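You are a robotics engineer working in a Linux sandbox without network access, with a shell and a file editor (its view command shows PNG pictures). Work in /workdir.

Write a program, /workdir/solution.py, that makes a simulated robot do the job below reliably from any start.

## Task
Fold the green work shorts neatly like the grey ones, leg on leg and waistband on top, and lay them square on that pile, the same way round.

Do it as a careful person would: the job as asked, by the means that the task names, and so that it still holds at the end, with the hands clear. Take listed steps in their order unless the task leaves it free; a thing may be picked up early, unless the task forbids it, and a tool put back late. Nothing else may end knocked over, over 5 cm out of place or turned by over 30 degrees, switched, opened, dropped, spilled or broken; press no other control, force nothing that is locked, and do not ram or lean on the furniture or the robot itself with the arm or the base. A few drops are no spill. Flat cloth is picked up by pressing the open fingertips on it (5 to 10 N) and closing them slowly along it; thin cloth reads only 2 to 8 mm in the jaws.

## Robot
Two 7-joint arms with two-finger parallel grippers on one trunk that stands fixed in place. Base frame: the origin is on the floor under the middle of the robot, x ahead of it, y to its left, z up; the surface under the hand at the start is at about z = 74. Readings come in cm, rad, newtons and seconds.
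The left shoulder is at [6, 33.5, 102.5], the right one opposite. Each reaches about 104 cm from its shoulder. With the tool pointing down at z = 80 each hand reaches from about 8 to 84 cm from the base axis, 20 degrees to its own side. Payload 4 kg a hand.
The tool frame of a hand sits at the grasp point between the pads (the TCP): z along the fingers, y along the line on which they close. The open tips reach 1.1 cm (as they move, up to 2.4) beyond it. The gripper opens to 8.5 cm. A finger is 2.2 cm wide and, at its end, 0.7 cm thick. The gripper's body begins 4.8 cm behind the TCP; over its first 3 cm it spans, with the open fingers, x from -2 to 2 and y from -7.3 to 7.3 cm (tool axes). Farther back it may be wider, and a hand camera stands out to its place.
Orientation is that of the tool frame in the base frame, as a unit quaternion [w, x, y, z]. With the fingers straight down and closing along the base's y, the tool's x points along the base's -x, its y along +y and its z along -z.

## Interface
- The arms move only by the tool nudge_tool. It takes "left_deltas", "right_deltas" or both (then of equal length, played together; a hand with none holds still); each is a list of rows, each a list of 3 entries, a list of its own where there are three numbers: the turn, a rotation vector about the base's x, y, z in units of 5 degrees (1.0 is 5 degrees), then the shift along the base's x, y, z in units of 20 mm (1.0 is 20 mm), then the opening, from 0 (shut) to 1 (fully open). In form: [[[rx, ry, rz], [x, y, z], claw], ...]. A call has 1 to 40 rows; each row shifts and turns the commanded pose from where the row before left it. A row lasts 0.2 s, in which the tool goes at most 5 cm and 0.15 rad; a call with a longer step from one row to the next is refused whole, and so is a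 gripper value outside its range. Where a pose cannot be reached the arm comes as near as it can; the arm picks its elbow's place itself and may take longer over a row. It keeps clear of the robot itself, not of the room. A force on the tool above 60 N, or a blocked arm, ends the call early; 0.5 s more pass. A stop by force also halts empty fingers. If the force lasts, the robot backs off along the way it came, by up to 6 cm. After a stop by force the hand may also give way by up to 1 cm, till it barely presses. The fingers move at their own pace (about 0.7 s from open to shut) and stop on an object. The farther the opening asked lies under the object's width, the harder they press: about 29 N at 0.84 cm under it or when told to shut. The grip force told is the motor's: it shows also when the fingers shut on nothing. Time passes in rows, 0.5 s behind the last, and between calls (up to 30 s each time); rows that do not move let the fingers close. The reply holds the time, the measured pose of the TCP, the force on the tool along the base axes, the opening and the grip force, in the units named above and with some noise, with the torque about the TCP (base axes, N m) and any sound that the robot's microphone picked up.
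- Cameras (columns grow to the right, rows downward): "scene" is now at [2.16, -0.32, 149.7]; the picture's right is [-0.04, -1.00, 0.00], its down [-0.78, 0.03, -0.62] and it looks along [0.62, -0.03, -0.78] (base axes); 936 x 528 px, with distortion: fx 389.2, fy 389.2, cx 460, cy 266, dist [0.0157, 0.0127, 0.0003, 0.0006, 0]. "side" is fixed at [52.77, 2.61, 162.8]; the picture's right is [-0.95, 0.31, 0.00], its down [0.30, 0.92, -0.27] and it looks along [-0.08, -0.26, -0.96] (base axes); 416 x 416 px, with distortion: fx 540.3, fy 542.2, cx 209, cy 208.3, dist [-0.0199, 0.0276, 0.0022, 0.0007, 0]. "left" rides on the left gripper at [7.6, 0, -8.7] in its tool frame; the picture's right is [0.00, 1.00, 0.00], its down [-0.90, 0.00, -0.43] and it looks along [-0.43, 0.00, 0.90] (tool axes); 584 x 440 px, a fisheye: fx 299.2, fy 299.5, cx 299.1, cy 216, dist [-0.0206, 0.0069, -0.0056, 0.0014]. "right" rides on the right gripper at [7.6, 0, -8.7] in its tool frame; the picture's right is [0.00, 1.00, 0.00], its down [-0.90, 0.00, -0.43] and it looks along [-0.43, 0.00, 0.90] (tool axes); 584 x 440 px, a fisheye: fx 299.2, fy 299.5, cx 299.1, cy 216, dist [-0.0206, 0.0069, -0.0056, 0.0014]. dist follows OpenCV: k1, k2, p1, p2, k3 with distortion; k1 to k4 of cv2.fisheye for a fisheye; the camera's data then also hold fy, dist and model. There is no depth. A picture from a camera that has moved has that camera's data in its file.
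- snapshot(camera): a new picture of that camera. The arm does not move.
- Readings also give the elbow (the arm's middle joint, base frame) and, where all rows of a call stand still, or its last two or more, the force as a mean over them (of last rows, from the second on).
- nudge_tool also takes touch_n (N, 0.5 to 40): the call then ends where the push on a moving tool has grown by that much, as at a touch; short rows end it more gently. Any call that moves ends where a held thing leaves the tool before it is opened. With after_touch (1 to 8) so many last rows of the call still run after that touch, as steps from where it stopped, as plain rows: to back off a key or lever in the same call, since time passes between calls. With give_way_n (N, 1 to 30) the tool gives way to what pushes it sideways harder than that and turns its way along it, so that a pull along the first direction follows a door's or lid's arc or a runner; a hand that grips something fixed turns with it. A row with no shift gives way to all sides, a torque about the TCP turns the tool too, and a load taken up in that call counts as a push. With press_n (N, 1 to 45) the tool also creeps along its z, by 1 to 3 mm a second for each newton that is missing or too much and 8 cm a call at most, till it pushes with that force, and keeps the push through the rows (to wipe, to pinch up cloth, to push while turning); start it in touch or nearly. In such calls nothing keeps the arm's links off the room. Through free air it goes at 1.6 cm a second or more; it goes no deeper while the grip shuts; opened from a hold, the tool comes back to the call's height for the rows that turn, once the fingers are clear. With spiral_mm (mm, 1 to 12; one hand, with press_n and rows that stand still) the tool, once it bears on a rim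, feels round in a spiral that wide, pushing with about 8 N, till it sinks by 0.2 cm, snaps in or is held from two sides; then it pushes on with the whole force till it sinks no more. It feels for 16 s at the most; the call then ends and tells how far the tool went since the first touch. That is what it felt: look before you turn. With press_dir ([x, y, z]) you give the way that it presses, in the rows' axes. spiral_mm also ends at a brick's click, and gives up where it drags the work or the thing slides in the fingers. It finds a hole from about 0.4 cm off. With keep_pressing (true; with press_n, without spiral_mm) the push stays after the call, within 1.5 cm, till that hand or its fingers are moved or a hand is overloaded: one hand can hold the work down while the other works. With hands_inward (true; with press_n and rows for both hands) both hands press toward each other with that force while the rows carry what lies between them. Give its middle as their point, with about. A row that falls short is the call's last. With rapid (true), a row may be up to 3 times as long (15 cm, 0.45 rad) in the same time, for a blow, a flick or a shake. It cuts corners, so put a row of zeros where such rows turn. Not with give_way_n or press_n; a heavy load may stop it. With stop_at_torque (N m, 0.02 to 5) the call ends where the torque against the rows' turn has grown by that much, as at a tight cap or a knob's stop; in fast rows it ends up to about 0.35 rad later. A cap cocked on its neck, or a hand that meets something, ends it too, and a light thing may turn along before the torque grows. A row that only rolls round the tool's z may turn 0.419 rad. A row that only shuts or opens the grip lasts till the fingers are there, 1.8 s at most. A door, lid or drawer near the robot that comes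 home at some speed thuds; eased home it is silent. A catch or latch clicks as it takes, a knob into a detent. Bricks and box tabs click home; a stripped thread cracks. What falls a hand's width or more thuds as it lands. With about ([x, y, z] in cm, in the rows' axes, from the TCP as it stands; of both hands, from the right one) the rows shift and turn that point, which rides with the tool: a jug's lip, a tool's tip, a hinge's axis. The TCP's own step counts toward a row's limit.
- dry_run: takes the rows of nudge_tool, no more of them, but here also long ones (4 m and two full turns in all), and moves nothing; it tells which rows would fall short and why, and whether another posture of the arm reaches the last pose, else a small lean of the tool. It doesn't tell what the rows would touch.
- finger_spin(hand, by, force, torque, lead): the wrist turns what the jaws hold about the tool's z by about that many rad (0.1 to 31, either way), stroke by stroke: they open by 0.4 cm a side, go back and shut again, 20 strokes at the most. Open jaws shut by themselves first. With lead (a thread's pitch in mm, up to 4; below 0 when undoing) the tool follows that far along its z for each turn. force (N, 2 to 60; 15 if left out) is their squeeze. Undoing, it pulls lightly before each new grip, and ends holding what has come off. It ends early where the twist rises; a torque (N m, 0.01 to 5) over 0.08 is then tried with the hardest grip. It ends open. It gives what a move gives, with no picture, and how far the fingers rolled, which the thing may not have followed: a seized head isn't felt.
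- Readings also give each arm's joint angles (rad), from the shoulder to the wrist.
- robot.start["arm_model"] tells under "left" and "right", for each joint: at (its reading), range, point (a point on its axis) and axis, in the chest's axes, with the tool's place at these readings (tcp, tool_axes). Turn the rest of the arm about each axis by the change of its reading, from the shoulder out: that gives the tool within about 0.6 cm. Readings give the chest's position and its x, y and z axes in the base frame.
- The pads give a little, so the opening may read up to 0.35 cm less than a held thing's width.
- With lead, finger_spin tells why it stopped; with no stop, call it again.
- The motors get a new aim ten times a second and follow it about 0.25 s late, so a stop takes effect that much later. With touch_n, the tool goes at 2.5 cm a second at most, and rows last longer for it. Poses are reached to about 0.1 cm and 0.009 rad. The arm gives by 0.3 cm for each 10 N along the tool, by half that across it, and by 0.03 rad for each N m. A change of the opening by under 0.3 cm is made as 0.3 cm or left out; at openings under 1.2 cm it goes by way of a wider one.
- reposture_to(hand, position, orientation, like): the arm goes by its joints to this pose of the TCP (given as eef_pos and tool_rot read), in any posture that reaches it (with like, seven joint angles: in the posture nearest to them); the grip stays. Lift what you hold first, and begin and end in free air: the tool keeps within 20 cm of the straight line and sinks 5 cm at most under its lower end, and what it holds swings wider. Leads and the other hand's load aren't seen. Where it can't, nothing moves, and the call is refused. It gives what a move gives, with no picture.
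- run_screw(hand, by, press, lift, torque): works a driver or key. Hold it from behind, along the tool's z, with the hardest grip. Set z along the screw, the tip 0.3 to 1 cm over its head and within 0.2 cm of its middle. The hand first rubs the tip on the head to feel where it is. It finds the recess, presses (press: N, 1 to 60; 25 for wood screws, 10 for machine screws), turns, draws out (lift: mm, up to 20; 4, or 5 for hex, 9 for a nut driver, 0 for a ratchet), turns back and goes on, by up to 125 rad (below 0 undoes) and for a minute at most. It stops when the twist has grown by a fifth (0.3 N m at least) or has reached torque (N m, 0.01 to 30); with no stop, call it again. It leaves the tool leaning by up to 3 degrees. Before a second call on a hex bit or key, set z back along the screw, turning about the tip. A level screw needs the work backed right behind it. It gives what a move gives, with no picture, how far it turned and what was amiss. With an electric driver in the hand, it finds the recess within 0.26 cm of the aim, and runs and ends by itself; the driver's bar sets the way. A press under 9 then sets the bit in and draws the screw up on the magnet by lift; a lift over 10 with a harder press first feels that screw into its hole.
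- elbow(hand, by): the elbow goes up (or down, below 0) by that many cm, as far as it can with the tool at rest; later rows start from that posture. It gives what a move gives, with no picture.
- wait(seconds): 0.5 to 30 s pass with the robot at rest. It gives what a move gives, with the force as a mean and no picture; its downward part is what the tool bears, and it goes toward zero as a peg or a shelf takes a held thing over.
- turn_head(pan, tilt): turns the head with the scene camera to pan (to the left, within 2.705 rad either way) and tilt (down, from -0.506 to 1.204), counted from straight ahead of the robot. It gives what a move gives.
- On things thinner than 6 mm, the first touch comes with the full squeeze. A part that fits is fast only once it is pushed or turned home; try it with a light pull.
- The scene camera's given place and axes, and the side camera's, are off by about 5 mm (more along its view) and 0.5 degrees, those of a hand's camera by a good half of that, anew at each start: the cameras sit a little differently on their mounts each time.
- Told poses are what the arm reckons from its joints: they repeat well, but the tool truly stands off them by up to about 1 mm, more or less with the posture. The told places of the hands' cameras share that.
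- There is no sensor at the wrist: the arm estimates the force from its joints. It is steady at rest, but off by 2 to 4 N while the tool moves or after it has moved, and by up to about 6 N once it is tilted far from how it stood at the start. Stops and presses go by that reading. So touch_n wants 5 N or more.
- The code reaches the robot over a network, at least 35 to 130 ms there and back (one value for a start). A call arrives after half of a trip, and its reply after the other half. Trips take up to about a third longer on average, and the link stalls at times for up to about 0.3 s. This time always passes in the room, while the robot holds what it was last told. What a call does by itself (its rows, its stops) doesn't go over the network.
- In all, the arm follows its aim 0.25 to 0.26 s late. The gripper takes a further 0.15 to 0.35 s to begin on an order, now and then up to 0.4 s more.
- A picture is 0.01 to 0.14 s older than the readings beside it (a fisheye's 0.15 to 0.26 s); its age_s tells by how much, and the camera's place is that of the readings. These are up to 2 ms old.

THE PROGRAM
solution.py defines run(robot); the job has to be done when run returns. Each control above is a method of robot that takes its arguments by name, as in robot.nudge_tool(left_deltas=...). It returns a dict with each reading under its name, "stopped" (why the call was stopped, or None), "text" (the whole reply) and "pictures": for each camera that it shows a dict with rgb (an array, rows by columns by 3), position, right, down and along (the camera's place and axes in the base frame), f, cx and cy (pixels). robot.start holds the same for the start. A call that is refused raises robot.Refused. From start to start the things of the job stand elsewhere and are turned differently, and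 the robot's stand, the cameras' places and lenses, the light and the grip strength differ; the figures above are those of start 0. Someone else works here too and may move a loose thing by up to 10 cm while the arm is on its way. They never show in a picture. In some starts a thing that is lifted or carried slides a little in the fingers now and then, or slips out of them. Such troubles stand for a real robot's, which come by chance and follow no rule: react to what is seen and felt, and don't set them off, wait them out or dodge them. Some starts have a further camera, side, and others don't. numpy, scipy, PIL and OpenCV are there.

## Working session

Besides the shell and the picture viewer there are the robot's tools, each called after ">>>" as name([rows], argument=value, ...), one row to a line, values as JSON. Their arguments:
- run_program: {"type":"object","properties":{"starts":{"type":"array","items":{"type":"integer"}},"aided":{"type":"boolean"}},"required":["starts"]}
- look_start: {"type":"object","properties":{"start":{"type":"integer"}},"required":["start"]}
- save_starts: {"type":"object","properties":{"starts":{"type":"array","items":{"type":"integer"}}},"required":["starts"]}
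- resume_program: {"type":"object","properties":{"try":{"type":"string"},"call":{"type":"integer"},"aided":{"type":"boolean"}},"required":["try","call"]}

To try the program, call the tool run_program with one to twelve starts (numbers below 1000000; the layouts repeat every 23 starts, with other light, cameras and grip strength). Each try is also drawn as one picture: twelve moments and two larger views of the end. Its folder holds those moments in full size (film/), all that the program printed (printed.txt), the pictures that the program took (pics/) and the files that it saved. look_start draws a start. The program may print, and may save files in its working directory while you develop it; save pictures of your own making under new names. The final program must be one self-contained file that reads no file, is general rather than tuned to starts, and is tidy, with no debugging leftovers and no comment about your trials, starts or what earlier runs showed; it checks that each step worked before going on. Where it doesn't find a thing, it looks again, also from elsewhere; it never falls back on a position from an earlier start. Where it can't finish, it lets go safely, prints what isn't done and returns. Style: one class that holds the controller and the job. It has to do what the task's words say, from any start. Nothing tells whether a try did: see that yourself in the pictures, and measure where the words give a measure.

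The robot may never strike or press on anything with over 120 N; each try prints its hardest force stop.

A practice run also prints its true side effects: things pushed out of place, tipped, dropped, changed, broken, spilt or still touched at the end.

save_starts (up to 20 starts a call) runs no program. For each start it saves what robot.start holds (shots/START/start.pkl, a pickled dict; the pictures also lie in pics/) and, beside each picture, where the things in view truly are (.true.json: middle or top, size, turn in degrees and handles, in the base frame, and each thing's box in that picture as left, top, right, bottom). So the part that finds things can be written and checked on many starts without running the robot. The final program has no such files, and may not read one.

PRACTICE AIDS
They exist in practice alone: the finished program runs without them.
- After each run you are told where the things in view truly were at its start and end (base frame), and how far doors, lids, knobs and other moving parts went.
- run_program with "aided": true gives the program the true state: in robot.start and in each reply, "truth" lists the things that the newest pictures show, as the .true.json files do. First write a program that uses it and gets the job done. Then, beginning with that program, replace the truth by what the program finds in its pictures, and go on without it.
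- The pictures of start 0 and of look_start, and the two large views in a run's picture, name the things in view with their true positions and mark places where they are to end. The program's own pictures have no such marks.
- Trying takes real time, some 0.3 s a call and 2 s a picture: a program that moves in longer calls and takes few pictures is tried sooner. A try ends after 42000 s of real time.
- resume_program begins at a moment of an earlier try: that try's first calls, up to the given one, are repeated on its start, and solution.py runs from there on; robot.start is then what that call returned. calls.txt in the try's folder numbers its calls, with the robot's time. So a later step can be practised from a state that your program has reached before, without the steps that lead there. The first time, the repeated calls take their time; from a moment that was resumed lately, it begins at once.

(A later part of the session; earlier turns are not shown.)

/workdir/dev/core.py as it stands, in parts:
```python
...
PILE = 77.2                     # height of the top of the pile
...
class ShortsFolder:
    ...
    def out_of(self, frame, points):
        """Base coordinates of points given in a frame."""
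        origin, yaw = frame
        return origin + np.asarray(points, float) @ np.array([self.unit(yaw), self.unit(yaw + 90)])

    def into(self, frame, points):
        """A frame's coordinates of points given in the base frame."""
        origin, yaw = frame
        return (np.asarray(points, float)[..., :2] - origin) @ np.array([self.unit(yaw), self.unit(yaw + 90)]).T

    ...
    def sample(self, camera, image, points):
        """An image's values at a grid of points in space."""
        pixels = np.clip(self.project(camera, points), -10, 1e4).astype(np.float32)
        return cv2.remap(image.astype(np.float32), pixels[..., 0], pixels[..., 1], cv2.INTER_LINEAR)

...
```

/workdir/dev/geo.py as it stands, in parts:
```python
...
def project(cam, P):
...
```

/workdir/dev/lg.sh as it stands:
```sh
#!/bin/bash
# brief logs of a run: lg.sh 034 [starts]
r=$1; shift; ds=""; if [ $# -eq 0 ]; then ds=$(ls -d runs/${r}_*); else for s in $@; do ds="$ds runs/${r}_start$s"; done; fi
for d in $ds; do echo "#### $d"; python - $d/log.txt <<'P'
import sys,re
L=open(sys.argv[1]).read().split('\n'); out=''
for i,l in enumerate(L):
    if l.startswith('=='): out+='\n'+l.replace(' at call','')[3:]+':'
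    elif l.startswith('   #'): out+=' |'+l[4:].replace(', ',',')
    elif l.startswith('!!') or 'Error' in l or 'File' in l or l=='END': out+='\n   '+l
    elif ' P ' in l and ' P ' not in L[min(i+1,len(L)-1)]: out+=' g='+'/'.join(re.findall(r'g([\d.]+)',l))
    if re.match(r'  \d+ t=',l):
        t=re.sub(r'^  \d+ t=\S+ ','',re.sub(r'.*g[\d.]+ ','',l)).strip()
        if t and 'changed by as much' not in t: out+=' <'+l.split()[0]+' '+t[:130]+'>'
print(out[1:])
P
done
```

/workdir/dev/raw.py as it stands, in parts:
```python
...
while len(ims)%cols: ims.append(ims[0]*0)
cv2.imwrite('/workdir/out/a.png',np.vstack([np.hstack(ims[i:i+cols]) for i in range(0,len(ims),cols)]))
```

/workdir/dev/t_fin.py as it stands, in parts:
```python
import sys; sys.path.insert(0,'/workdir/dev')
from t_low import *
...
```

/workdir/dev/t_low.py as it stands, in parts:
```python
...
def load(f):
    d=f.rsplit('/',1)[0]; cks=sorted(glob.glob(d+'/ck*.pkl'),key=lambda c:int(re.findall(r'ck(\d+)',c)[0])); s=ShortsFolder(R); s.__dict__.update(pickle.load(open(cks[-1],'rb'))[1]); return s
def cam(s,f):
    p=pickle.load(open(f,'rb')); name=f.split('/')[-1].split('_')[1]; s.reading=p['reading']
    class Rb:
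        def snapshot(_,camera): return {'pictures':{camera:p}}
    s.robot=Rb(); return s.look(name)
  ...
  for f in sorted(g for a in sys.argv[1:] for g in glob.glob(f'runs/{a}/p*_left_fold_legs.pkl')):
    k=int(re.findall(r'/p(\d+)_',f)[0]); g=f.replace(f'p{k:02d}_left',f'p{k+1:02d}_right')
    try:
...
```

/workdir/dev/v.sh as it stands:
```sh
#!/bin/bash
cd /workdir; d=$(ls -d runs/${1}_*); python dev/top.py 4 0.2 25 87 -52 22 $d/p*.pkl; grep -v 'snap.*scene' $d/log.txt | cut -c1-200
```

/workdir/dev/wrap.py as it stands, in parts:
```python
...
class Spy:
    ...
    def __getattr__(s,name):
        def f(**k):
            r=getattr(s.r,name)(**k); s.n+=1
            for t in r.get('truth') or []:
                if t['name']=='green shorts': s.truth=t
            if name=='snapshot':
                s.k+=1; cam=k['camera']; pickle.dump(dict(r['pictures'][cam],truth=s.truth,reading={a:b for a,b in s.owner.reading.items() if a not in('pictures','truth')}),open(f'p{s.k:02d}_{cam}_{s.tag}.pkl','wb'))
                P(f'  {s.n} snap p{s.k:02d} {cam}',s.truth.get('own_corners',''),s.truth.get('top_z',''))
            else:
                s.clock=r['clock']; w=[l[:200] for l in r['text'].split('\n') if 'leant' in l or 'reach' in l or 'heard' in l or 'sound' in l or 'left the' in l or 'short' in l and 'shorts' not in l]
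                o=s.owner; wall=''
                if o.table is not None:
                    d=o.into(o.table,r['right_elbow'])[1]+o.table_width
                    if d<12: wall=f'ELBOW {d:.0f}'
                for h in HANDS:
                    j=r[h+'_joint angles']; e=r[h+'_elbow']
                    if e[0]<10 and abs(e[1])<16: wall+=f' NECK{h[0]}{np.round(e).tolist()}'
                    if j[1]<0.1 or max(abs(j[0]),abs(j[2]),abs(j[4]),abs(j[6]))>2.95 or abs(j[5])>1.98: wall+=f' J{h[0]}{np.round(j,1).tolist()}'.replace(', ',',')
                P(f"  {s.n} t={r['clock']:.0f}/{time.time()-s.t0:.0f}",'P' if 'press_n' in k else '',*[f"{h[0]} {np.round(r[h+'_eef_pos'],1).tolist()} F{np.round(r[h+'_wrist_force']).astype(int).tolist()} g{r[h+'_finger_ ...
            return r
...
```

```bash
cd /workdir; bash dev/lg.sh 065 | sed -E 's/<[0-9]+ J[^>N]*>//g; s/\| tip [^|g]*//g' | cut -c1-240
```

```text
#### runs/065_start1
survey 0 t=0: | work [16.0,-35.3] 14.0 54.0 pile [11.2,-60.7] 0.2
take_corner 5 t=9: g=0.36
take_lowest 16 t=27: g=0.56
stretch 28 t=54: | drape 43.1 13.5 51.5 12.6 1305.0
take_apex 33 t=63: g=0.41
stretch 45 t=87: | drape 42.9 0.5 55.0 7.5 1536.2
turn_over 50 t=99:
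take_seam 52 t=109: g=1.0/0.27 | span 45.9
lay_again 62 t=123:
fold_legs 65 t=135: | close [19.2,20.9] [30.5,-21.5] 43.8 [-0.8,-0.2,-0.2,-0.0]
take_seam 68 t=139: g=0.41/0.48 | span 43.1
lay_again 78 t=157:
fold_legs 81 t=169: | close [16.3,22.4] [31.9,-20.8] 45.9 [-0.7,-0.5,-0.9,-1.2]
check_legs 86 t=178: | half 1121.1 [0.2,1.9] [0.1,0.9] [-0.5,0.4] [-1.1,-0.5] [-1.0,0.1] [0.0,0.9] [-0.2,1.1] [-0.8,0.3] [-1.0,0.5]
take_middle 91 t=189: | middle [-30.0,20.0,44.8] [0.0,14.0,38.3] g=0.71/1.04
lay_on_pile 96 t=202: | swing 0 [3.1,-3.2] | parcel 23.0 540.0
check_pile 103 t=218: | final [-1.2,-0.4] 1.4 27.9 28.0 4.1 edges [[-1.4,1.6],[-0.3,0.2]] out 0.8 700.9
   END
#### runs/065_start10
survey 0 t=0:  | work [11.0,-32.9] 4.0 52.0 pile [12.2,-59.8] 0.6
take_corner 6 t=16: g=0.32
take_lowest 17 t=34: g=0.28
stretch 29 t=56: | drape 43.0 13.0 53.0 10.6 1458.2
take_apex 34 t=64: g=0.32
stretch 44 t=87: | drape 43.0 2.5 47.0 -0.3 1312.8
take_lowest 49 t=96: g=0.28
stretch 63 t=121: | drape 43.0 12.5 45.0 1.3 1257.5
take_waist 68 t=130: g=0.84
stretch 80 t=149: | drape 43.0 9.0 49.5 5.6 1135.0
take_waist 85 t=158: g=0.72
stretch 95 t=175: | drape 42.9 8.0 47.0 5.8 981.2
take_waist 100 t=183:
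take_lowest 100 t=183: g=0.24
stretch 114 t=206: | drape 43.0 17.0 50.5 -2.2 1534.5
take_waist 119 t=214: g=0.6
stretch 131 t=238: | drape 42.8 5.0 49.5 9.1 1208.0
take_apex 136 t=248: g=0.52
stretch 146 t=268: | drape 42.8 0.5 51.5 5.9 863.2
turn_over 151 t=276:
take_seam 153 t=287:
   !! FAIL the cloth is not where it was
recover 157 t=293:
take_corner 158 t=294: g=0.36
take_lowest 169 t=315:
   END
#### runs/065_start11
survey 0 t=0: | work [21.0,-34.1] 6.0 57.0 pile [10.2,-60.2] 0.4
take_corner 5 t=9: g=0.72
take_lowest 15 t=28: g=0.28
stretch 27 t=51: | drape 42.9 10.0 51.5 11.6 1396.2
take_apex 32 t=59: g=0.44
stretch 42 t=78: | drape 42.8 -0.5 56.5 5.5 1506.0
turn_over 47 t=87:
take_seam 49 t=98: g=0.44/0.36 | span 44.6
lay_again 62 t=118:
fold_legs 65 t=131: | close [14.4,23.0] [26.4,-21.8] 46.3 [0.3,-0.6,-2.3,-5.2]
take_seam 68 t=135: g=0.32/0.88 | span 44.6
lay_again 78 t=149:
fold_legs 81 t=162: | close [13.9,26.4] [30.1,-17.7] 47.0 [-0.2,-0.2,-0.3,-0.1]
check_legs 86 t=170: | half 1146.2 [-0.2,1.3] [0.0,0.4] [0.3,0.5] [-0.7,0.5] [-1.0,0.3] [-0.2,0.4] [-0.0,0.8] [-0.4,0.2] [-0.4,1.0]
take_middle 91 t=180: | middle [-10.0,20.0,42.6] [10.0,14.0,42.9] g=0.8/0.88
lay_on_pile 96 t=192: | swing 0 [3.5,-2.8] | parcel 22.5 612.8
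check_pile 103 t=208: | final [-1.9,-0.1] 0.9 27.2 29.1 1.7 edges [[-2.1,0.7],[-1.6,0.3]] out 0.7 717.0
   END
#### runs/065_start13
survey 0 t=0: | work [19.0,-33.9] 6.0 57.0 pile [11.1,-59.9] 0.8
take_corner 5 t=9: g=0.28
take_lowest 16 t=25: g=0.24
stretch 28 t=46: | drape 43.0 12.0 49.0 7.3 1403.2
take_apex 33 t=55: g=0.44
stretch 43 t=79: | drape 43.1 1.0 53.0 6.0 1486.8
turn_over 48 t=89:
take_seam 50 t=100: g=0.56/0.32 | span 45.5
lay_again 62 t=119:
fold_legs 65 t=132: | close [16.1,23.5] [28.7,-21.5] 46.7 [0.2,-0.2,-0.5,-0.3]
check_legs 70 t=140: | half 1100.0 [-0.6,1.2] [0.6,1.1] [-0.3,0.2] [-0.9,-0.1] [-1.1,0.5] [-0.4,0.4] [-0.4,1.0] [-1.2,-0.7] [-0.7,0.5]
take_middle 75 t=150: | middle [0.0,32.0,40.3] [0.0,14.0,52.6] g=0.76/1.0
lay_on_pile 80 t=163: | swing 0 [3.6,-2.6] | parcel 22.5 613.2
check_pile 87 t=180: | final [-0.0,-1.2] -0.5 26.3 27.4 0.8 edges [[-0.3,1.0],[-0.4,-0.7]] out 0.8 678.6
   END
#### runs/065_start14
survey 0 t=0: | work [21.0,-33.8] 8.0 53.0 pile [10.4,-59.6] 1.0
take_corner 5 t=9: g=0.28
take_lowest 16 t=27: g=0.44
stretch 28 t=50: | drape 43.0 8.0 49.0 8.3 1363.8
take_apex 33 t=58: g=0.72
stretch 43 t=79: | drape 43.0 -1.0 55.5 6.8 1507.0
turn_over 48 t=88: 
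take_seam 50 t=99: g=0.48/0.32 | span 44.7
lay_again 63 t=117:  
fold_legs 66 t=129: | close [14.0,24.7] [28.4,-20.2] 47.1 [-0.1,-0.2,-0.8,-1.8]
check_legs 71 t=138: | half 1164.4 [-0.1,1.1] [0.9,1.2] [0.2,0.8] [-0.4,0.2] [-0.6,0.6] [0.4,0.7] [-0.2,1.0] [-0.4,0.7] [-0.1,1.0]
take_middle 76 t=148: | middle [-10.0,14.0,53.5] [10.0,14.0,32.9] g=0.64/0.88
lay_on_pile 81 t=160: | swing 0 [3.5,-2.8] | parcel 21.0 573.5
check_pile 88 t=177: | final [0.2,0.6] -1.8 26.8 28.9 3.6 edges [[-0.4,1.3],[-0.4,0.9]] out 0.7 702.2
   END
#### runs/065_start15
survey 0 t=0: | work [13.0,-33.8] 6.0 56.0 pile [10.3,-59.5] 0.2
take_corner 5 t=9: g=0.3
take_lowest 16 t=28: g=0.3
stretch 28 t=53: | drape 43.0 13.5 48.5 12.5 1269.8
take_apex 33 t=61:
   !! FAIL the right hand cannot get at [89.0, 21.0, 75.0]
recover 37 t=70:
take_lowest 39 t=72: g=0.34
stretch 52 t=100: | drape 42.9 13.5 48.0 13.2 1288.2
take_apex 57 t=108:
   !! FAIL the right hand cannot get at [89.0, 20.0, 75.0]
recover 61 t=117:
take_lowest 63 t=119: g=0.34
stretch 76 t=143: | drape 43.0 12.0 48.5 11.9 1308.0
take_apex 81 t=151:
take_lowest 81 t=151: g=0.53
stretch 95 t=181: | drape 43.0 12.0 45.5 12.4 1183.2
take_apex 100 t=189:
   !! FAIL the right hand cannot get at [91.0, 22.0, 75.0]
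recover 104 t=197:
take_lowest 106 t=200: g=0.3
stretch 119 t=229: | drape 43.0 13.5 46.5 13.5 1252.5
take_apex 124 t=237:
   !! FAIL the right hand cannot get at [92.0, 23.0, 75.0]
   END
#### runs/065_start17
survey 0 t=0: | work [13.0,-33.8] 6.0 53.0 pile [10.7,-59.7] 1.2
take_corner 5 t=9: g=0.4
take_lowest 15 t=26: g=0.4
stretch 27 t=52: | drape 43.1 12.0 47.5 11.8 1271.0
take_apex 32 t=60: g=0.52
stretch 42 t=84: | drape 42.9 -2.0 57.0 6.8 1616.2
turn_over 47 t=95:
take_seam 49 t=105: g=0.96/0.28 | span 45.3
lay_again 59 t=122:
fold_legs 62 t=136: | close [17.3,23.9] [30.7,-20.4] 46.3 [-0.2,-0.1,-0.3,-0.5]
check_legs 67 t=143: | half 1098.6 [-0.2,1.0] [-0.4,-0.3] [-0.2,0.4] [-0.9,-0.1] [-0.9,0.4] [-0.2,0.1] [-0.2,0.9] [-1.5,-0.6] [-0.6,0.3]
take_middle 72 t=152: | middle [-10.0,14.0,34.1] [0.0,0.0,73.2] g=0.76/0.76
lay_on_pile 77 t=168: | swing 0 [3.5,-2.8] | parcel 22.5 612.8
check_pile 84 t=185: | final [-0.2,0.1] -0.4 25.5 27.1 3.4 edges [[-0.7,2.4],[-1.7,0.1]] out 0.4 671.5
   !! FAIL the shorts don't lie square on the pile
recover 87 t=192:
take_corner 88 t=194: g=0.36
take_lowest 99 t=212: g=0.48
stretch 111 t=236: | drape 43.0 6.5 56.5 7.9 1268.5
take_apex 116 t=245: g=0.56
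stretch 126 t=265: | drape 42.5 -2.0 45.0 2.6 1346.8
take_lowest 131 t=275: g=0.6
stretch 145 t=302:
   END
#### runs/065_start20
survey 0 t=0:
   !! FAIL the table with the shorts is not in sight
recover 9 t=13:
survey 9 t=13:
   !! FAIL the table with the shorts is not in sight
recover 18 t=21:
survey 18 t=21:
   !! FAIL the table with the shorts is not in sight
recover 27 t=29:
survey 27 t=29:
   !! FAIL the table with the shorts is not in sight
   END
#### runs/065_start21
survey 0 t=0: | work [15.0,-35.9] 20.0 47.0 pile [11.0,-59.8] 0.2
take_corner 5 t=10: g=0.28
take_lowest 16 t=28: g=0.4
stretch 28 t=55: | drape 43.0 9.0 48.0 7.3 1332.2
take_apex 33 t=64: g=0.6
stretch 43 t=84: | drape 42.9 -0.5 55.0 6.3 1575.0
turn_over 48 t=93: <50 NECKl[7.0, 10.0, 138.0]>
take_seam 50 t=102: g=0.44/0.4 | span 44.6
lay_again 62 t=119: <65 NECKl[7.0, 10.0, 138.0]>
fold_legs 65 t=131: | close [15.7,21.6] [25.7,-23.2] 45.9 [-0.6,-1.0,-1.7,-3.9]
take_seam 68 t=134: g=0.6/0.4 | span 44.1
lay_again 78 t=149: <81 NECKl[7.0, 10.0, 138.0]>
fold_legs 81 t=160: | close [16.1,23.2] [28.5,-21.7] 46.5 [0.6,0.5,0.5,0.3]
check_legs 86 t=168: | half 1178.6 [1.0,2.3] [-0.6,-0.2] [-0.0,0.4] [-0.1,0.3] [-0.4,0.5] [0.1,0.7] [0.4,0.8] [-0.6,1.5] [-0.5,0.5]
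take_middle 91 t=178: | middle [-30.0,14.0,59.5] [20.0,14.0,33.2] g=0.8/0.84
lay_on_pile 96 t=190: | swing 2 [3.1,-3.2] | parcel 21.5 470.5
check_pile 103 t=210: | final [-1.3,1.1] -1.1 28.5 29.6 -4.0 edges [[-2.3,1.4],[-0.2,0.8]] out 1.0 721.4
   !! FAIL the shorts don't lie square on the pile
recover 106 t=218:
take_corner 107 t=220: g=0.64
take_lowest 118 t=236: g=0.32
stretch 130 t=264: | drape 42.9 7.5 40.0 -4.0 984.2
take_lowest 135 t=272: g=0.36
stretch 149 t=297: | drape 43.0 17.5 43.5 -14.8 902.0
hand_over 154 t=307:
   END
#### runs/065_start28
survey 0 t=0: | work [6.0,-33.8] 0.0 51.0 pile [11.0,-61.6] 0.2
take_corner 5 t=11: g=0.36
take_lowest 16 t=29: g=0.39
stretch 28 t=53: | drape 42.9 12.5 46.5 11.8 1244.0
take_apex 33 t=61:
   !! FAIL the right hand cannot get at [81.0, 38.0, 75.0]
recover 37 t=70:
take_lowest 39 t=72: g=0.08
   !! FAIL the right hand has no cloth
recover 52 t=94:
take_lowest 54 t=97: g=0.44
stretch 67 t=120: | drape 43.0 12.5 45.5 11.8 1244.5
take_apex 72 t=129:
   !! FAIL the right hand cannot get at [84.0, 39.0, 75.0]
recover 76 t=138:
take_lowest 78 t=140: g=0.39
stretch 91 t=162: | drape 42.9 14.0 46.0 13.3 1213.2
take_apex 96 t=172:
take_lowest 96 t=172: g=0.6
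stretch 110 t=199: | drape 42.9 14.5 46.5 12.9 1125.0
take_apex 115 t=207:
   !! FAIL the right hand cannot get at [82.0, 41.0, 75.0]
   END
#### runs/065_start31
survey 0 t=0: | work [14.0,-35.7] 20.0 43.0 pile [12.0,-61.3] 0.8
take_corner 5 t=10: g=0.35
take_lowest 16 t=32: g=0.45
stretch 28 t=58: | drape 42.9 2.5 32.5 -0.6 1139.2
take_lowest 33 t=67: g=0.19
stretch 47 t=94: | drape 43.0 12.5 48.5 -10.6 1160.0
hand_over 52 t=103: g=0.64
take_lowest 68 t=137:
   !! FAIL the shorts don't hang from the left hand
recover 71 t=145:
take_corner 72 t=147: g=0.4
take_lowest 83 t=165: g=0.35
stretch 95 t=190: | drape 42.9 3.0 40.5 -0.6 1160.8
take_lowest 100 t=200: g=0.29
stretch 114 t=227: | drape 43.0 11.5 48.0 -11.0 1241.0
hand_over 119 t=236: g=0.4
take_lowest 135 t=269:
put_down 135 t=269:
   !! FAIL the shorts don't hang from the left hand
recover 138 t=276:
take_corner 139 t=278: g=0.61
take_lowest 150 t=299: g=0.29
stretch 162 t=326:
   END
#### runs/065_start45
survey 0 t=0: | work [15.0,-36.1] 20.0 49.0 pile [10.8,-60.2] 0.9
take_corner 5 t=10: g=0.48
take_lowest 16 t=27: g=0.65
stretch 28 t=51: | drape 43.0 12.5 44.5 -0.7 1010.2
take_waist 33 t=60: g=0.61
stretch 43 t=82: | drape 42.9 -1.5 62.5 8.2 1836.2
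turn_over 48 t=91: <50 NECKl[7.0, 7.0, 136.0]>
take_seam 50 t=100: g=0.27/0.24 | span 44.6
lay_again 62 t=115: <65 NECKl[7.0, 7.0, 135.0]>
fold_legs 65 t=128: | close [16.9,23.8] [28.4,-22.4] 47.5 [0.1,0.4,0.2,0.4]
check_legs 70 t=138: | half 1095.1 [-0.5,1.3] [0.1,0.7] [-0.4,-0.2] [-0.8,-0.5] [-0.6,0.4] [-0.4,-0.1] [-0.4,1.0] [-1.1,-0.3] [-0.4,0.3]
take_middle 75 t=146: | middle [-40.0,15.0,67.2] [10.0,14.0,34.4] g=0.61/0.75
lay_on_pile 80 t=160: | swing 12 [2.7,-3.4] | parcel 25.0 525.8
check_pile 87 t=179: | final [-1.9,-0.0] 2.4 27.5 27.9 -3.1 edges [[-1.6,2.1],[-0.7,0.8]] out 0.4 694.2
   END
```

```bash
cd /workdir; cat dev/t_fin.py; cat > dev/fin.py <<'E'
"""fin.py runglobs : final parcels in the pile's frame"""
import sys; sys.path.insert(0,'/workdir/dev')
from t_low import *
ims=[]
for f in sorted(g for a in sys.argv[1:] for g in glob.glob(f'runs/{a}/p*_right_check_pile.pkl')):
    s=load(f); d=f.rsplit('/',1)[0]
    n=int(re.search(r'(\d+) snap p'+re.findall(r'/p(\d+)_',f)[0],open(d+'/log.txt').read())[1])
    k=max(c for c in (int(re.findall(r'ck(\d+)',c)[0]) for c in glob.glob(d+'/ck*.pkl')) if c<n); s.__dict__.update(pickle.load(open(f'{d}/ck{k}.pkl','rb'))[1])
    c=cam(s,f); res=.125; A,S=np.meshgrid(np.arange(33,-7,-res),np.arange(5,-35,-res),indexing='ij'); P=s.out_of(s.pile['frame'],np.dstack([A,S]))
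    im=s.sample(c,c['rgb'],np.dstack([P,np.full_like(A,PILE+1)]))[:,:,::-1]; im=np.clip(im*(120/np.median(im[100:220,100:220,1])),0,255).astype(np.uint8).copy()
    px=lambda a,b:(int((5-b)/res),int((33-a)/res)); cv2.rectangle(im,px(0,0),px(s.pile['length'],-s.pile['width']),(255,255,0),1)
    for k,q in enumerate((c['truth'] or {}).get('own_corners',[])): cv2.circle(im,px(*s.into(s.pile['frame'],q)),3,(0,0,255) if k<2 else (255,0,0),1)
    cv2.putText(im,f[5:20].replace('start',''),(3,12),0,.45,(0,0,255),1); ims.append(im); print(f[5:20],{k:v for k,v in (c['truth'] or {}).items() if k in('size','top_z','turn','turn_deg')},'pile %.1f %.1f'%(s.pile['length'],s.pile['width']))
cols=min(5,len(ims)) if len(ims)<6 or len(ims)>8 else 4
while len(ims)%cols: ims.append(ims[0]*0)
cv2.imwrite('out/a.png',np.vstack([np.hstack(ims[i:i+cols]) for i in range(0,len(ims),cols)]))
E
python dev/fin.py '064*' '065*'
```

```text
import sys; sys.path.insert(0,'/workdir/dev')
from t_low import *
for f in sorted(g for a in sys.argv[1:] for k in ('check_pile','take_middle','check_legs') for g in glob.glob(f'runs/{a}/p*_right_{k}.pkl')):
    s=load(f); c=cam(s,f); s.park=lambda:0; s.measure_pile=lambda *a:0; s.pinch_tips=lambda *a,**k:0
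    s.inspect=lambda hand,colour,point,height,heading=None,radius=34: s.shape_of(c,colour,point,radius,height)
    s.note=lambda *v:print(f[5:22],*[np.round(x,1).tolist() if isinstance(x,(float,np.ndarray,np.floating)) else x for x in v],end=' -> ')
    if 'pile' not in f and (s.reading['right_eef_pos'][2]<97 or s.into(s.table,s.reading['right_eef_pos'])[1]<-55): continue
    try: r=s.check_pile() if 'pile' in f else s.check_legs(); print(r and r.__name__)
    except Exception as e: print(repr(e))
064_start0/p38_ {'top_z': 81.3} pile 26.8 29.8
064_start18/p21 {'top_z': 81.2} pile 26.9 29.9
064_start22/p22 {'top_z': 81.7} pile 26.8 29.7
064_start3/p30_ {'top_z': 81.9} pile 26.4 29.4
064_start4/p22_ {'top_z': 80.9} pile 26.1 29.0
064_start6/p22_ {'top_z': 81.9} pile 26.7 29.7
064_start7/p30_ {'top_z': 81.7} pile 26.7 29.6
064_start9/p21_ {'top_z': 81.6} pile 26.6 29.5
065_start1/p25_ {'top_z': 81.6} pile 26.6 29.3
065_start11/p26 {'top_z': 81.7} pile 26.4 29.4
065_start13/p21 {'top_z': 81.2} pile 26.3 29.3
065_start14/p22 {'top_z': 81.2} pile 26.8 29.8
065_start17/p20 {'top_z': 81.1} pile 26.1 29.1
065_start21/p25 {'top_z': 82.8} pile 27.0 30.0
065_start45/p21 {'top_z': 83.0} pile 26.3 29.3
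```

View /workdir/out/a.png

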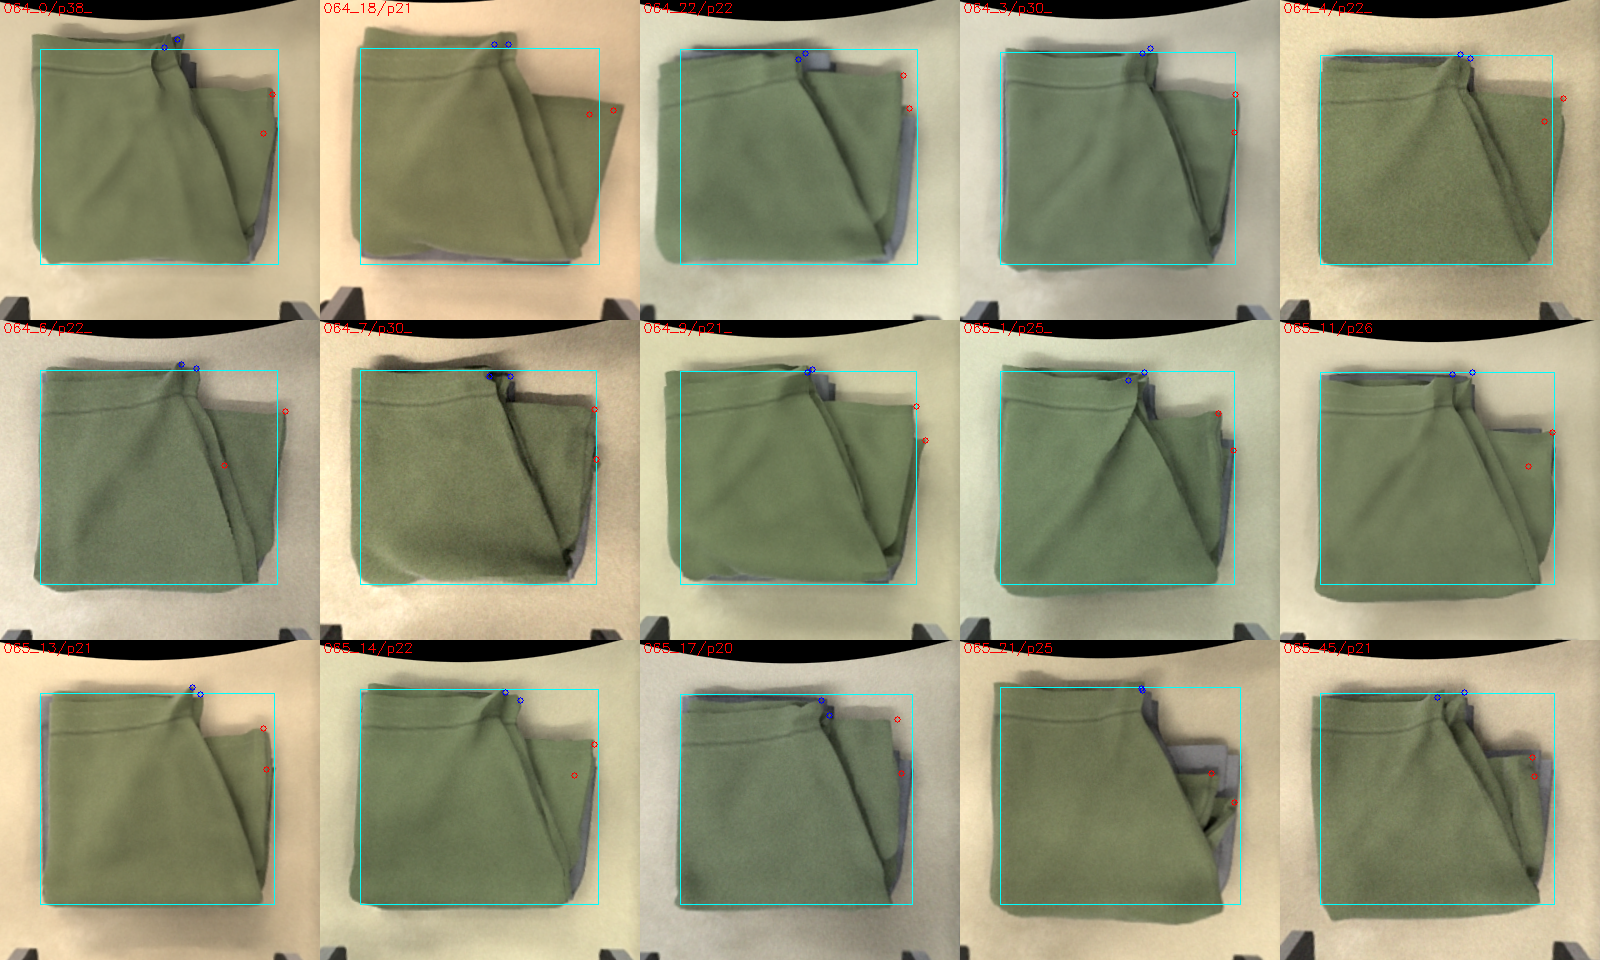

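```bash
cd /workdir; cat > dev/pile.py <<'E'
import sys,json; sys.path.insert(0,'/workdir/dev')
from t_low import *
ims=[]
for d,n in (('065_start1',1),('065_start11',11),('065_start13',13),('065_start14',14),('065_start21',21),('064_start3',3)):
    f=sorted(glob.glob(f'runs/{d}/p*_right_check_legs.pkl'))[0]; s=load(f); c=cam(s,f)
    T=json.load(open(glob.glob(f'shots/{n}/**/*scene*.true.json',recursive=True)[0])); T=T if isinstance(T,list) else T.get('things',T)
    res=.09; A,S=np.meshgrid(np.arange(33,-7,-res),np.arange(5,-35,-res),indexing='ij'); P=s.out_of(s.pile['frame'],np.dstack([A,S]))
    im=s.sample(c,c['rgb'],np.dstack([P,np.full_like(A,PILE)]))[:,:,::-1]; im=np.clip(im*(110/np.median(im[100:220,100:220,1])),0,255).astype(np.uint8).copy()
    px=lambda a,b:(int((5-b)/res),int((33-a)/res)); cv2.rectangle(im,px(0,0),px(s.pile['length'],-s.pile['width']),(255,255,0),1)
    for t in T:
        if 'grey' in t['name']:
            m=s.into(s.pile['frame'],t['middle']); print(d,m.round(1),t if n==1 else ''); cv2.circle(im,px(*m),3,(0,0,255),1)
        if 'green' in t['name'] and n==1: print(t)
    print('cam',s.into(s.pile['frame'],c['position']).round(1),c['position'][2]); ims.append(im)
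cv2.imwrite('out/a.png',np.vstack([np.hstack(ims[i:i+3]) for i in (0,3)]))
E
python dev/pile.py
```

```text
{'name': 'green shorts', 'centre': [58.1, -19.5, 77.3], 'corners': [[70.0, -26.1, 75.0], [62.6, -7.5, 74.2], [45.3, -21.8, 74.3], [57.7, -33.0, 74.8]], 'top_z': 86.1, 'own_corners': [[53.4, -18.3, 74.1], [53.3, -30.0, 74.1], [64.1, -32.0, 74.4], [67.5, -17.2, 74.3]], 'lies_open': 0.19, 'neck': [59.8, -27.3, 74.1], 'box': [381, 178, 501, 268]}Traceback (most recent call last):
  File "/workdir/dev/pile.py", line 12, in <module>
    m=s.into(s.pile['frame'],t['middle']); print(d,m.round(1),t if n==1 else ''); cv2.circle(im,px(*m),3,(0,0,255),1)
                             ~^^^^^^^^^^
KeyError: 'middle'
```

View /workdir/out/a.png

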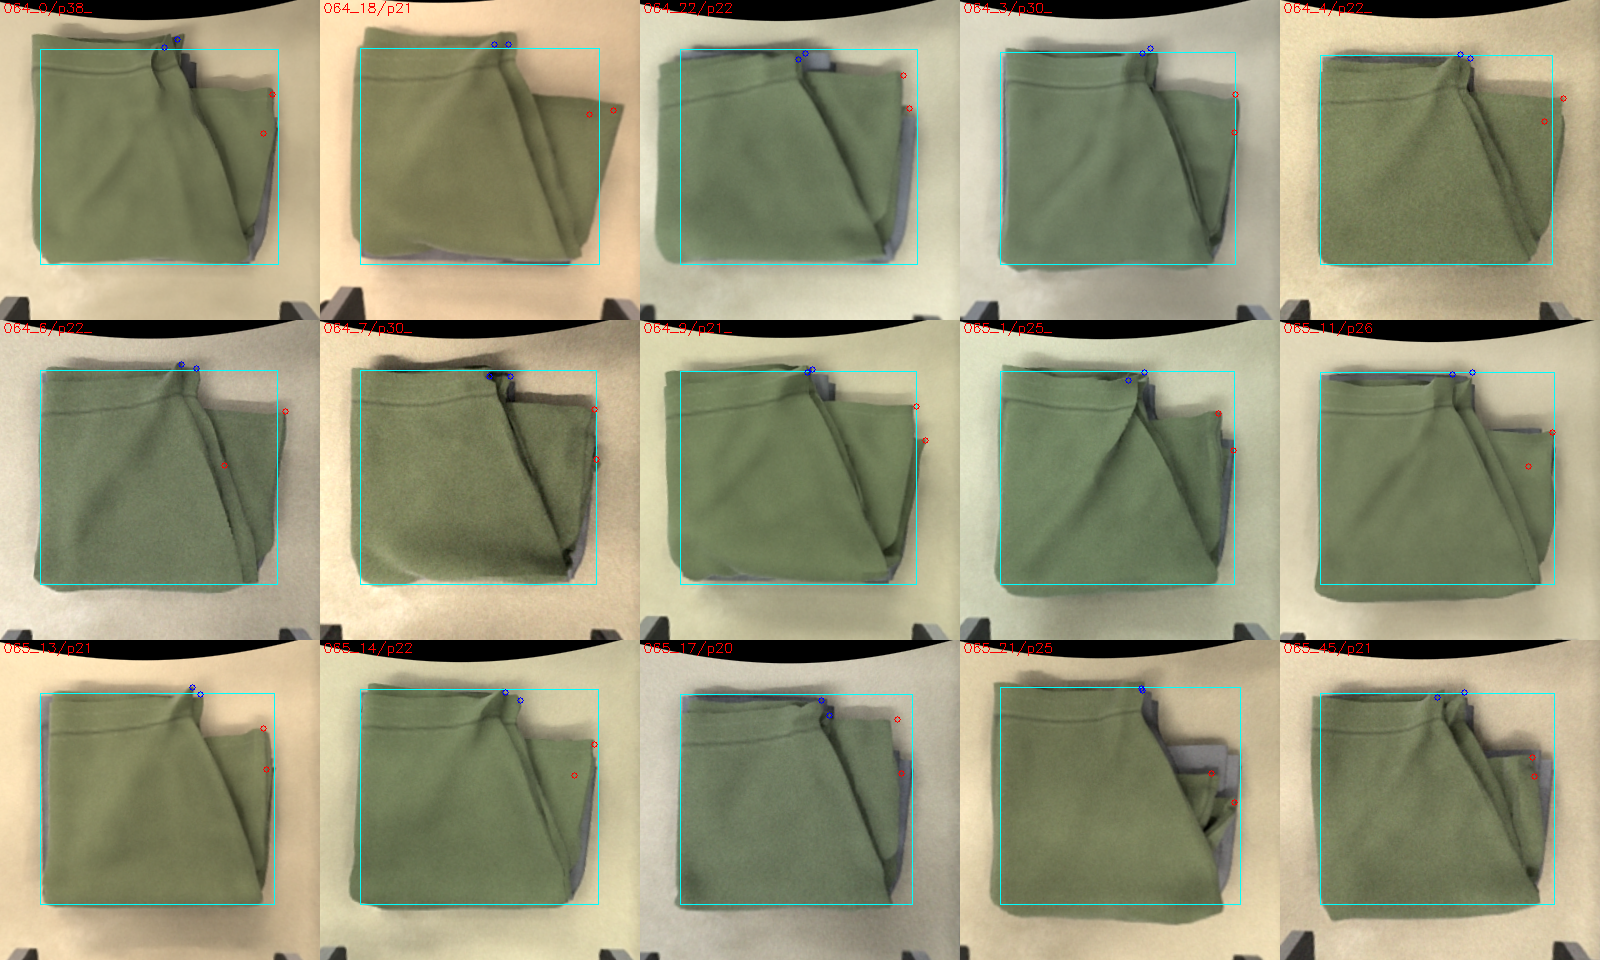

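```bash
cd /workdir; sed -i "s/t\['middle'\]/t['centre']/" dev/pile.py; python dev/pile.py
```

```text
{'name': 'green shorts', 'centre': [58.1, -19.5, 77.3], 'corners': [[70.0, -26.1, 75.0], [62.6, -7.5, 74.2], [45.3, -21.8, 74.3], [57.7, -33.0, 74.8]], 'top_z': 86.1, 'own_corners': [[53.4, -18.3, 74.1], [53.3, -30.0, 74.1], [64.1, -32.0, 74.4], [67.5, -17.2, 74.3]], 'lies_open': 0.19, 'neck': [59.8, -27.3, 74.1], 'box': [381, 178, 501, 268]}
065_start1 [ 13.2 -15.4] {'name': 'folded grey shorts', 'centre': [50.2, -59.4, 76.4], 'size': [31.7, 27.8, 1.6], 'yaw': -90.0, 'tilt': 0, 'foot_top_z': [75.6, 77.2], 'box': [528, 152, 702, 261]}
065_start1 [ 11.3 -16.9] {'name': 'folded grey shorts', 'centre': [48.3, -60.9, 74.8], 'size': [31.7, 27.8, 1.6], 'yaw': -92.0, 'tilt': 0, 'foot_top_z': [73.7, 75.8], 'box': [544, 197, 702, 264]}
cam [ 14.8 -11.2] 114.66
065_start11 [ 13.6 -15.4] 
065_start11 [ 11.7 -16.8] 
cam [ 16.4 -12.2] 114.59
065_start13 [ 13.6 -14.9] 
065_start13 [ 11.7 -16.5] 
cam [ 14.4 -12.2] 114.75
065_start14 [ 13.1 -15.6] 
065_start14 [ 11.2 -17. ] 
cam [ 18.  -13.1] 114.33
065_start21 [ 13.6 -16.1] 
065_start21 [ 11.7 -17.5] 
cam [ 14.9 -11.1] 114.56
064_start3 [ 13.2 -15.2] 
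064_start3 [ 11.3 -16.6] 
cam [ 14.1 -12. ] 114.78
```

View /workdir/out/a.png

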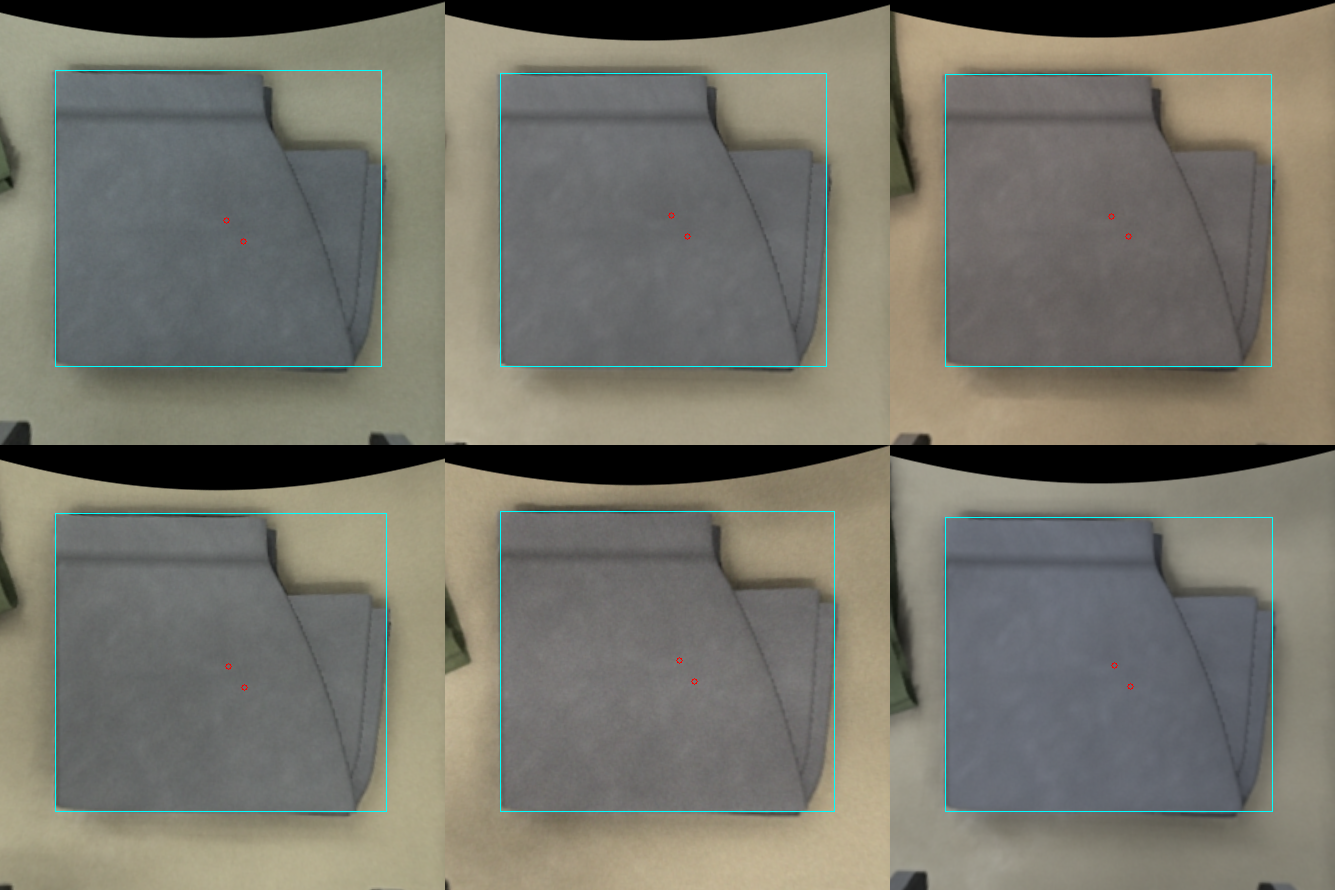

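```bash
cd /workdir; cat > dev/full.py <<'E'
"""full.py cols width files"""
import pickle,cv2,numpy as np,sys,glob
sys.path.insert(0,'/workdir/dev')
from geo import *
ims=[]; cols,W=int(sys.argv[1]),int(sys.argv[2])
for g in sys.argv[3:]:
  for f in sorted(glob.glob('runs/'+g.replace('_','_start',1)+'*.pkl')):
    p=pickle.load(open(f,'rb')); im=p['rgb'][:,:,::-1].copy()
    for k,q in enumerate(project(p,(p['truth'] or {}).get('own_corners',np.zeros((0,3))))): cv2.circle(im,tuple(np.int32(q)),4,(0,0,255) if k<2 else (255,0,0),1)
    if im.shape[1]>600: im=im[:,116:820]
    im=cv2.resize(im,(W,W*3//4),interpolation=cv2.INTER_AREA); cv2.putText(im,f[5:-4].replace('start',''),(3,12),0,.42,(0,0,255),1); ims.append(im)
while len(ims)%cols: ims.append(ims[0]*0)
cv2.imwrite('out/a.png',np.vstack([np.hstack(ims[i:i+cols]) for i in range(0,len(ims),cols)]))
E
grep -B3 "FAIL the shorts don" runs/065_start31/log.txt | cut -c1-200; ls runs/065_start21/p2*; python dev/full.py 3 500 065_20/p01 065_20/p02 '065_31/p1[7]' '065_21/p23' 065_21/p24 065_45/p20
```

```text
  69 t=143/1493  l [55.7, -42.2, 145.1] F[2, -2, 0] g0.35  
  70 t=145/1510   
  71 snap p17 scene [[64.3, -43.3, 83.5], [55.9, -45.8, 103.1], [56.9, -44.7, 145.2], [65.4, -45.7, 113.5]] 146.8
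!! FAIL the shorts don't hang from the left hand
--
  136 t=275/2901  l [59.8, -39.0, 145.0] F[2, 0, -1] g0.35  
  137 t=276/2913   
  138 snap p32 scene [[67.4, -40.0, 84.9], [60.8, -43.1, 104.6], [62.2, -42.7, 145.2], [69.9, -43.5, 113.9]] 146.5
!! FAIL the shorts don't hang from the left hand
runs/065_start21/p20_left_fold_legs.pkl
runs/065_start21/p21_right_fold_legs.pkl
runs/065_start21/p22_right_check_legs.pkl
runs/065_start21/p23_right_check_legs.pkl
runs/065_start21/p24_scene_lay_on_pile.pkl
runs/065_start21/p25_right_check_pile.pkl
runs/065_start21/p26_scene_take_corner.pkl
runs/065_start21/p27_right_take_corner.pkl
runs/065_start21/p28_right_take_corner.pkl
runs/065_start21/p29_scene_take_lowest.pkl
```

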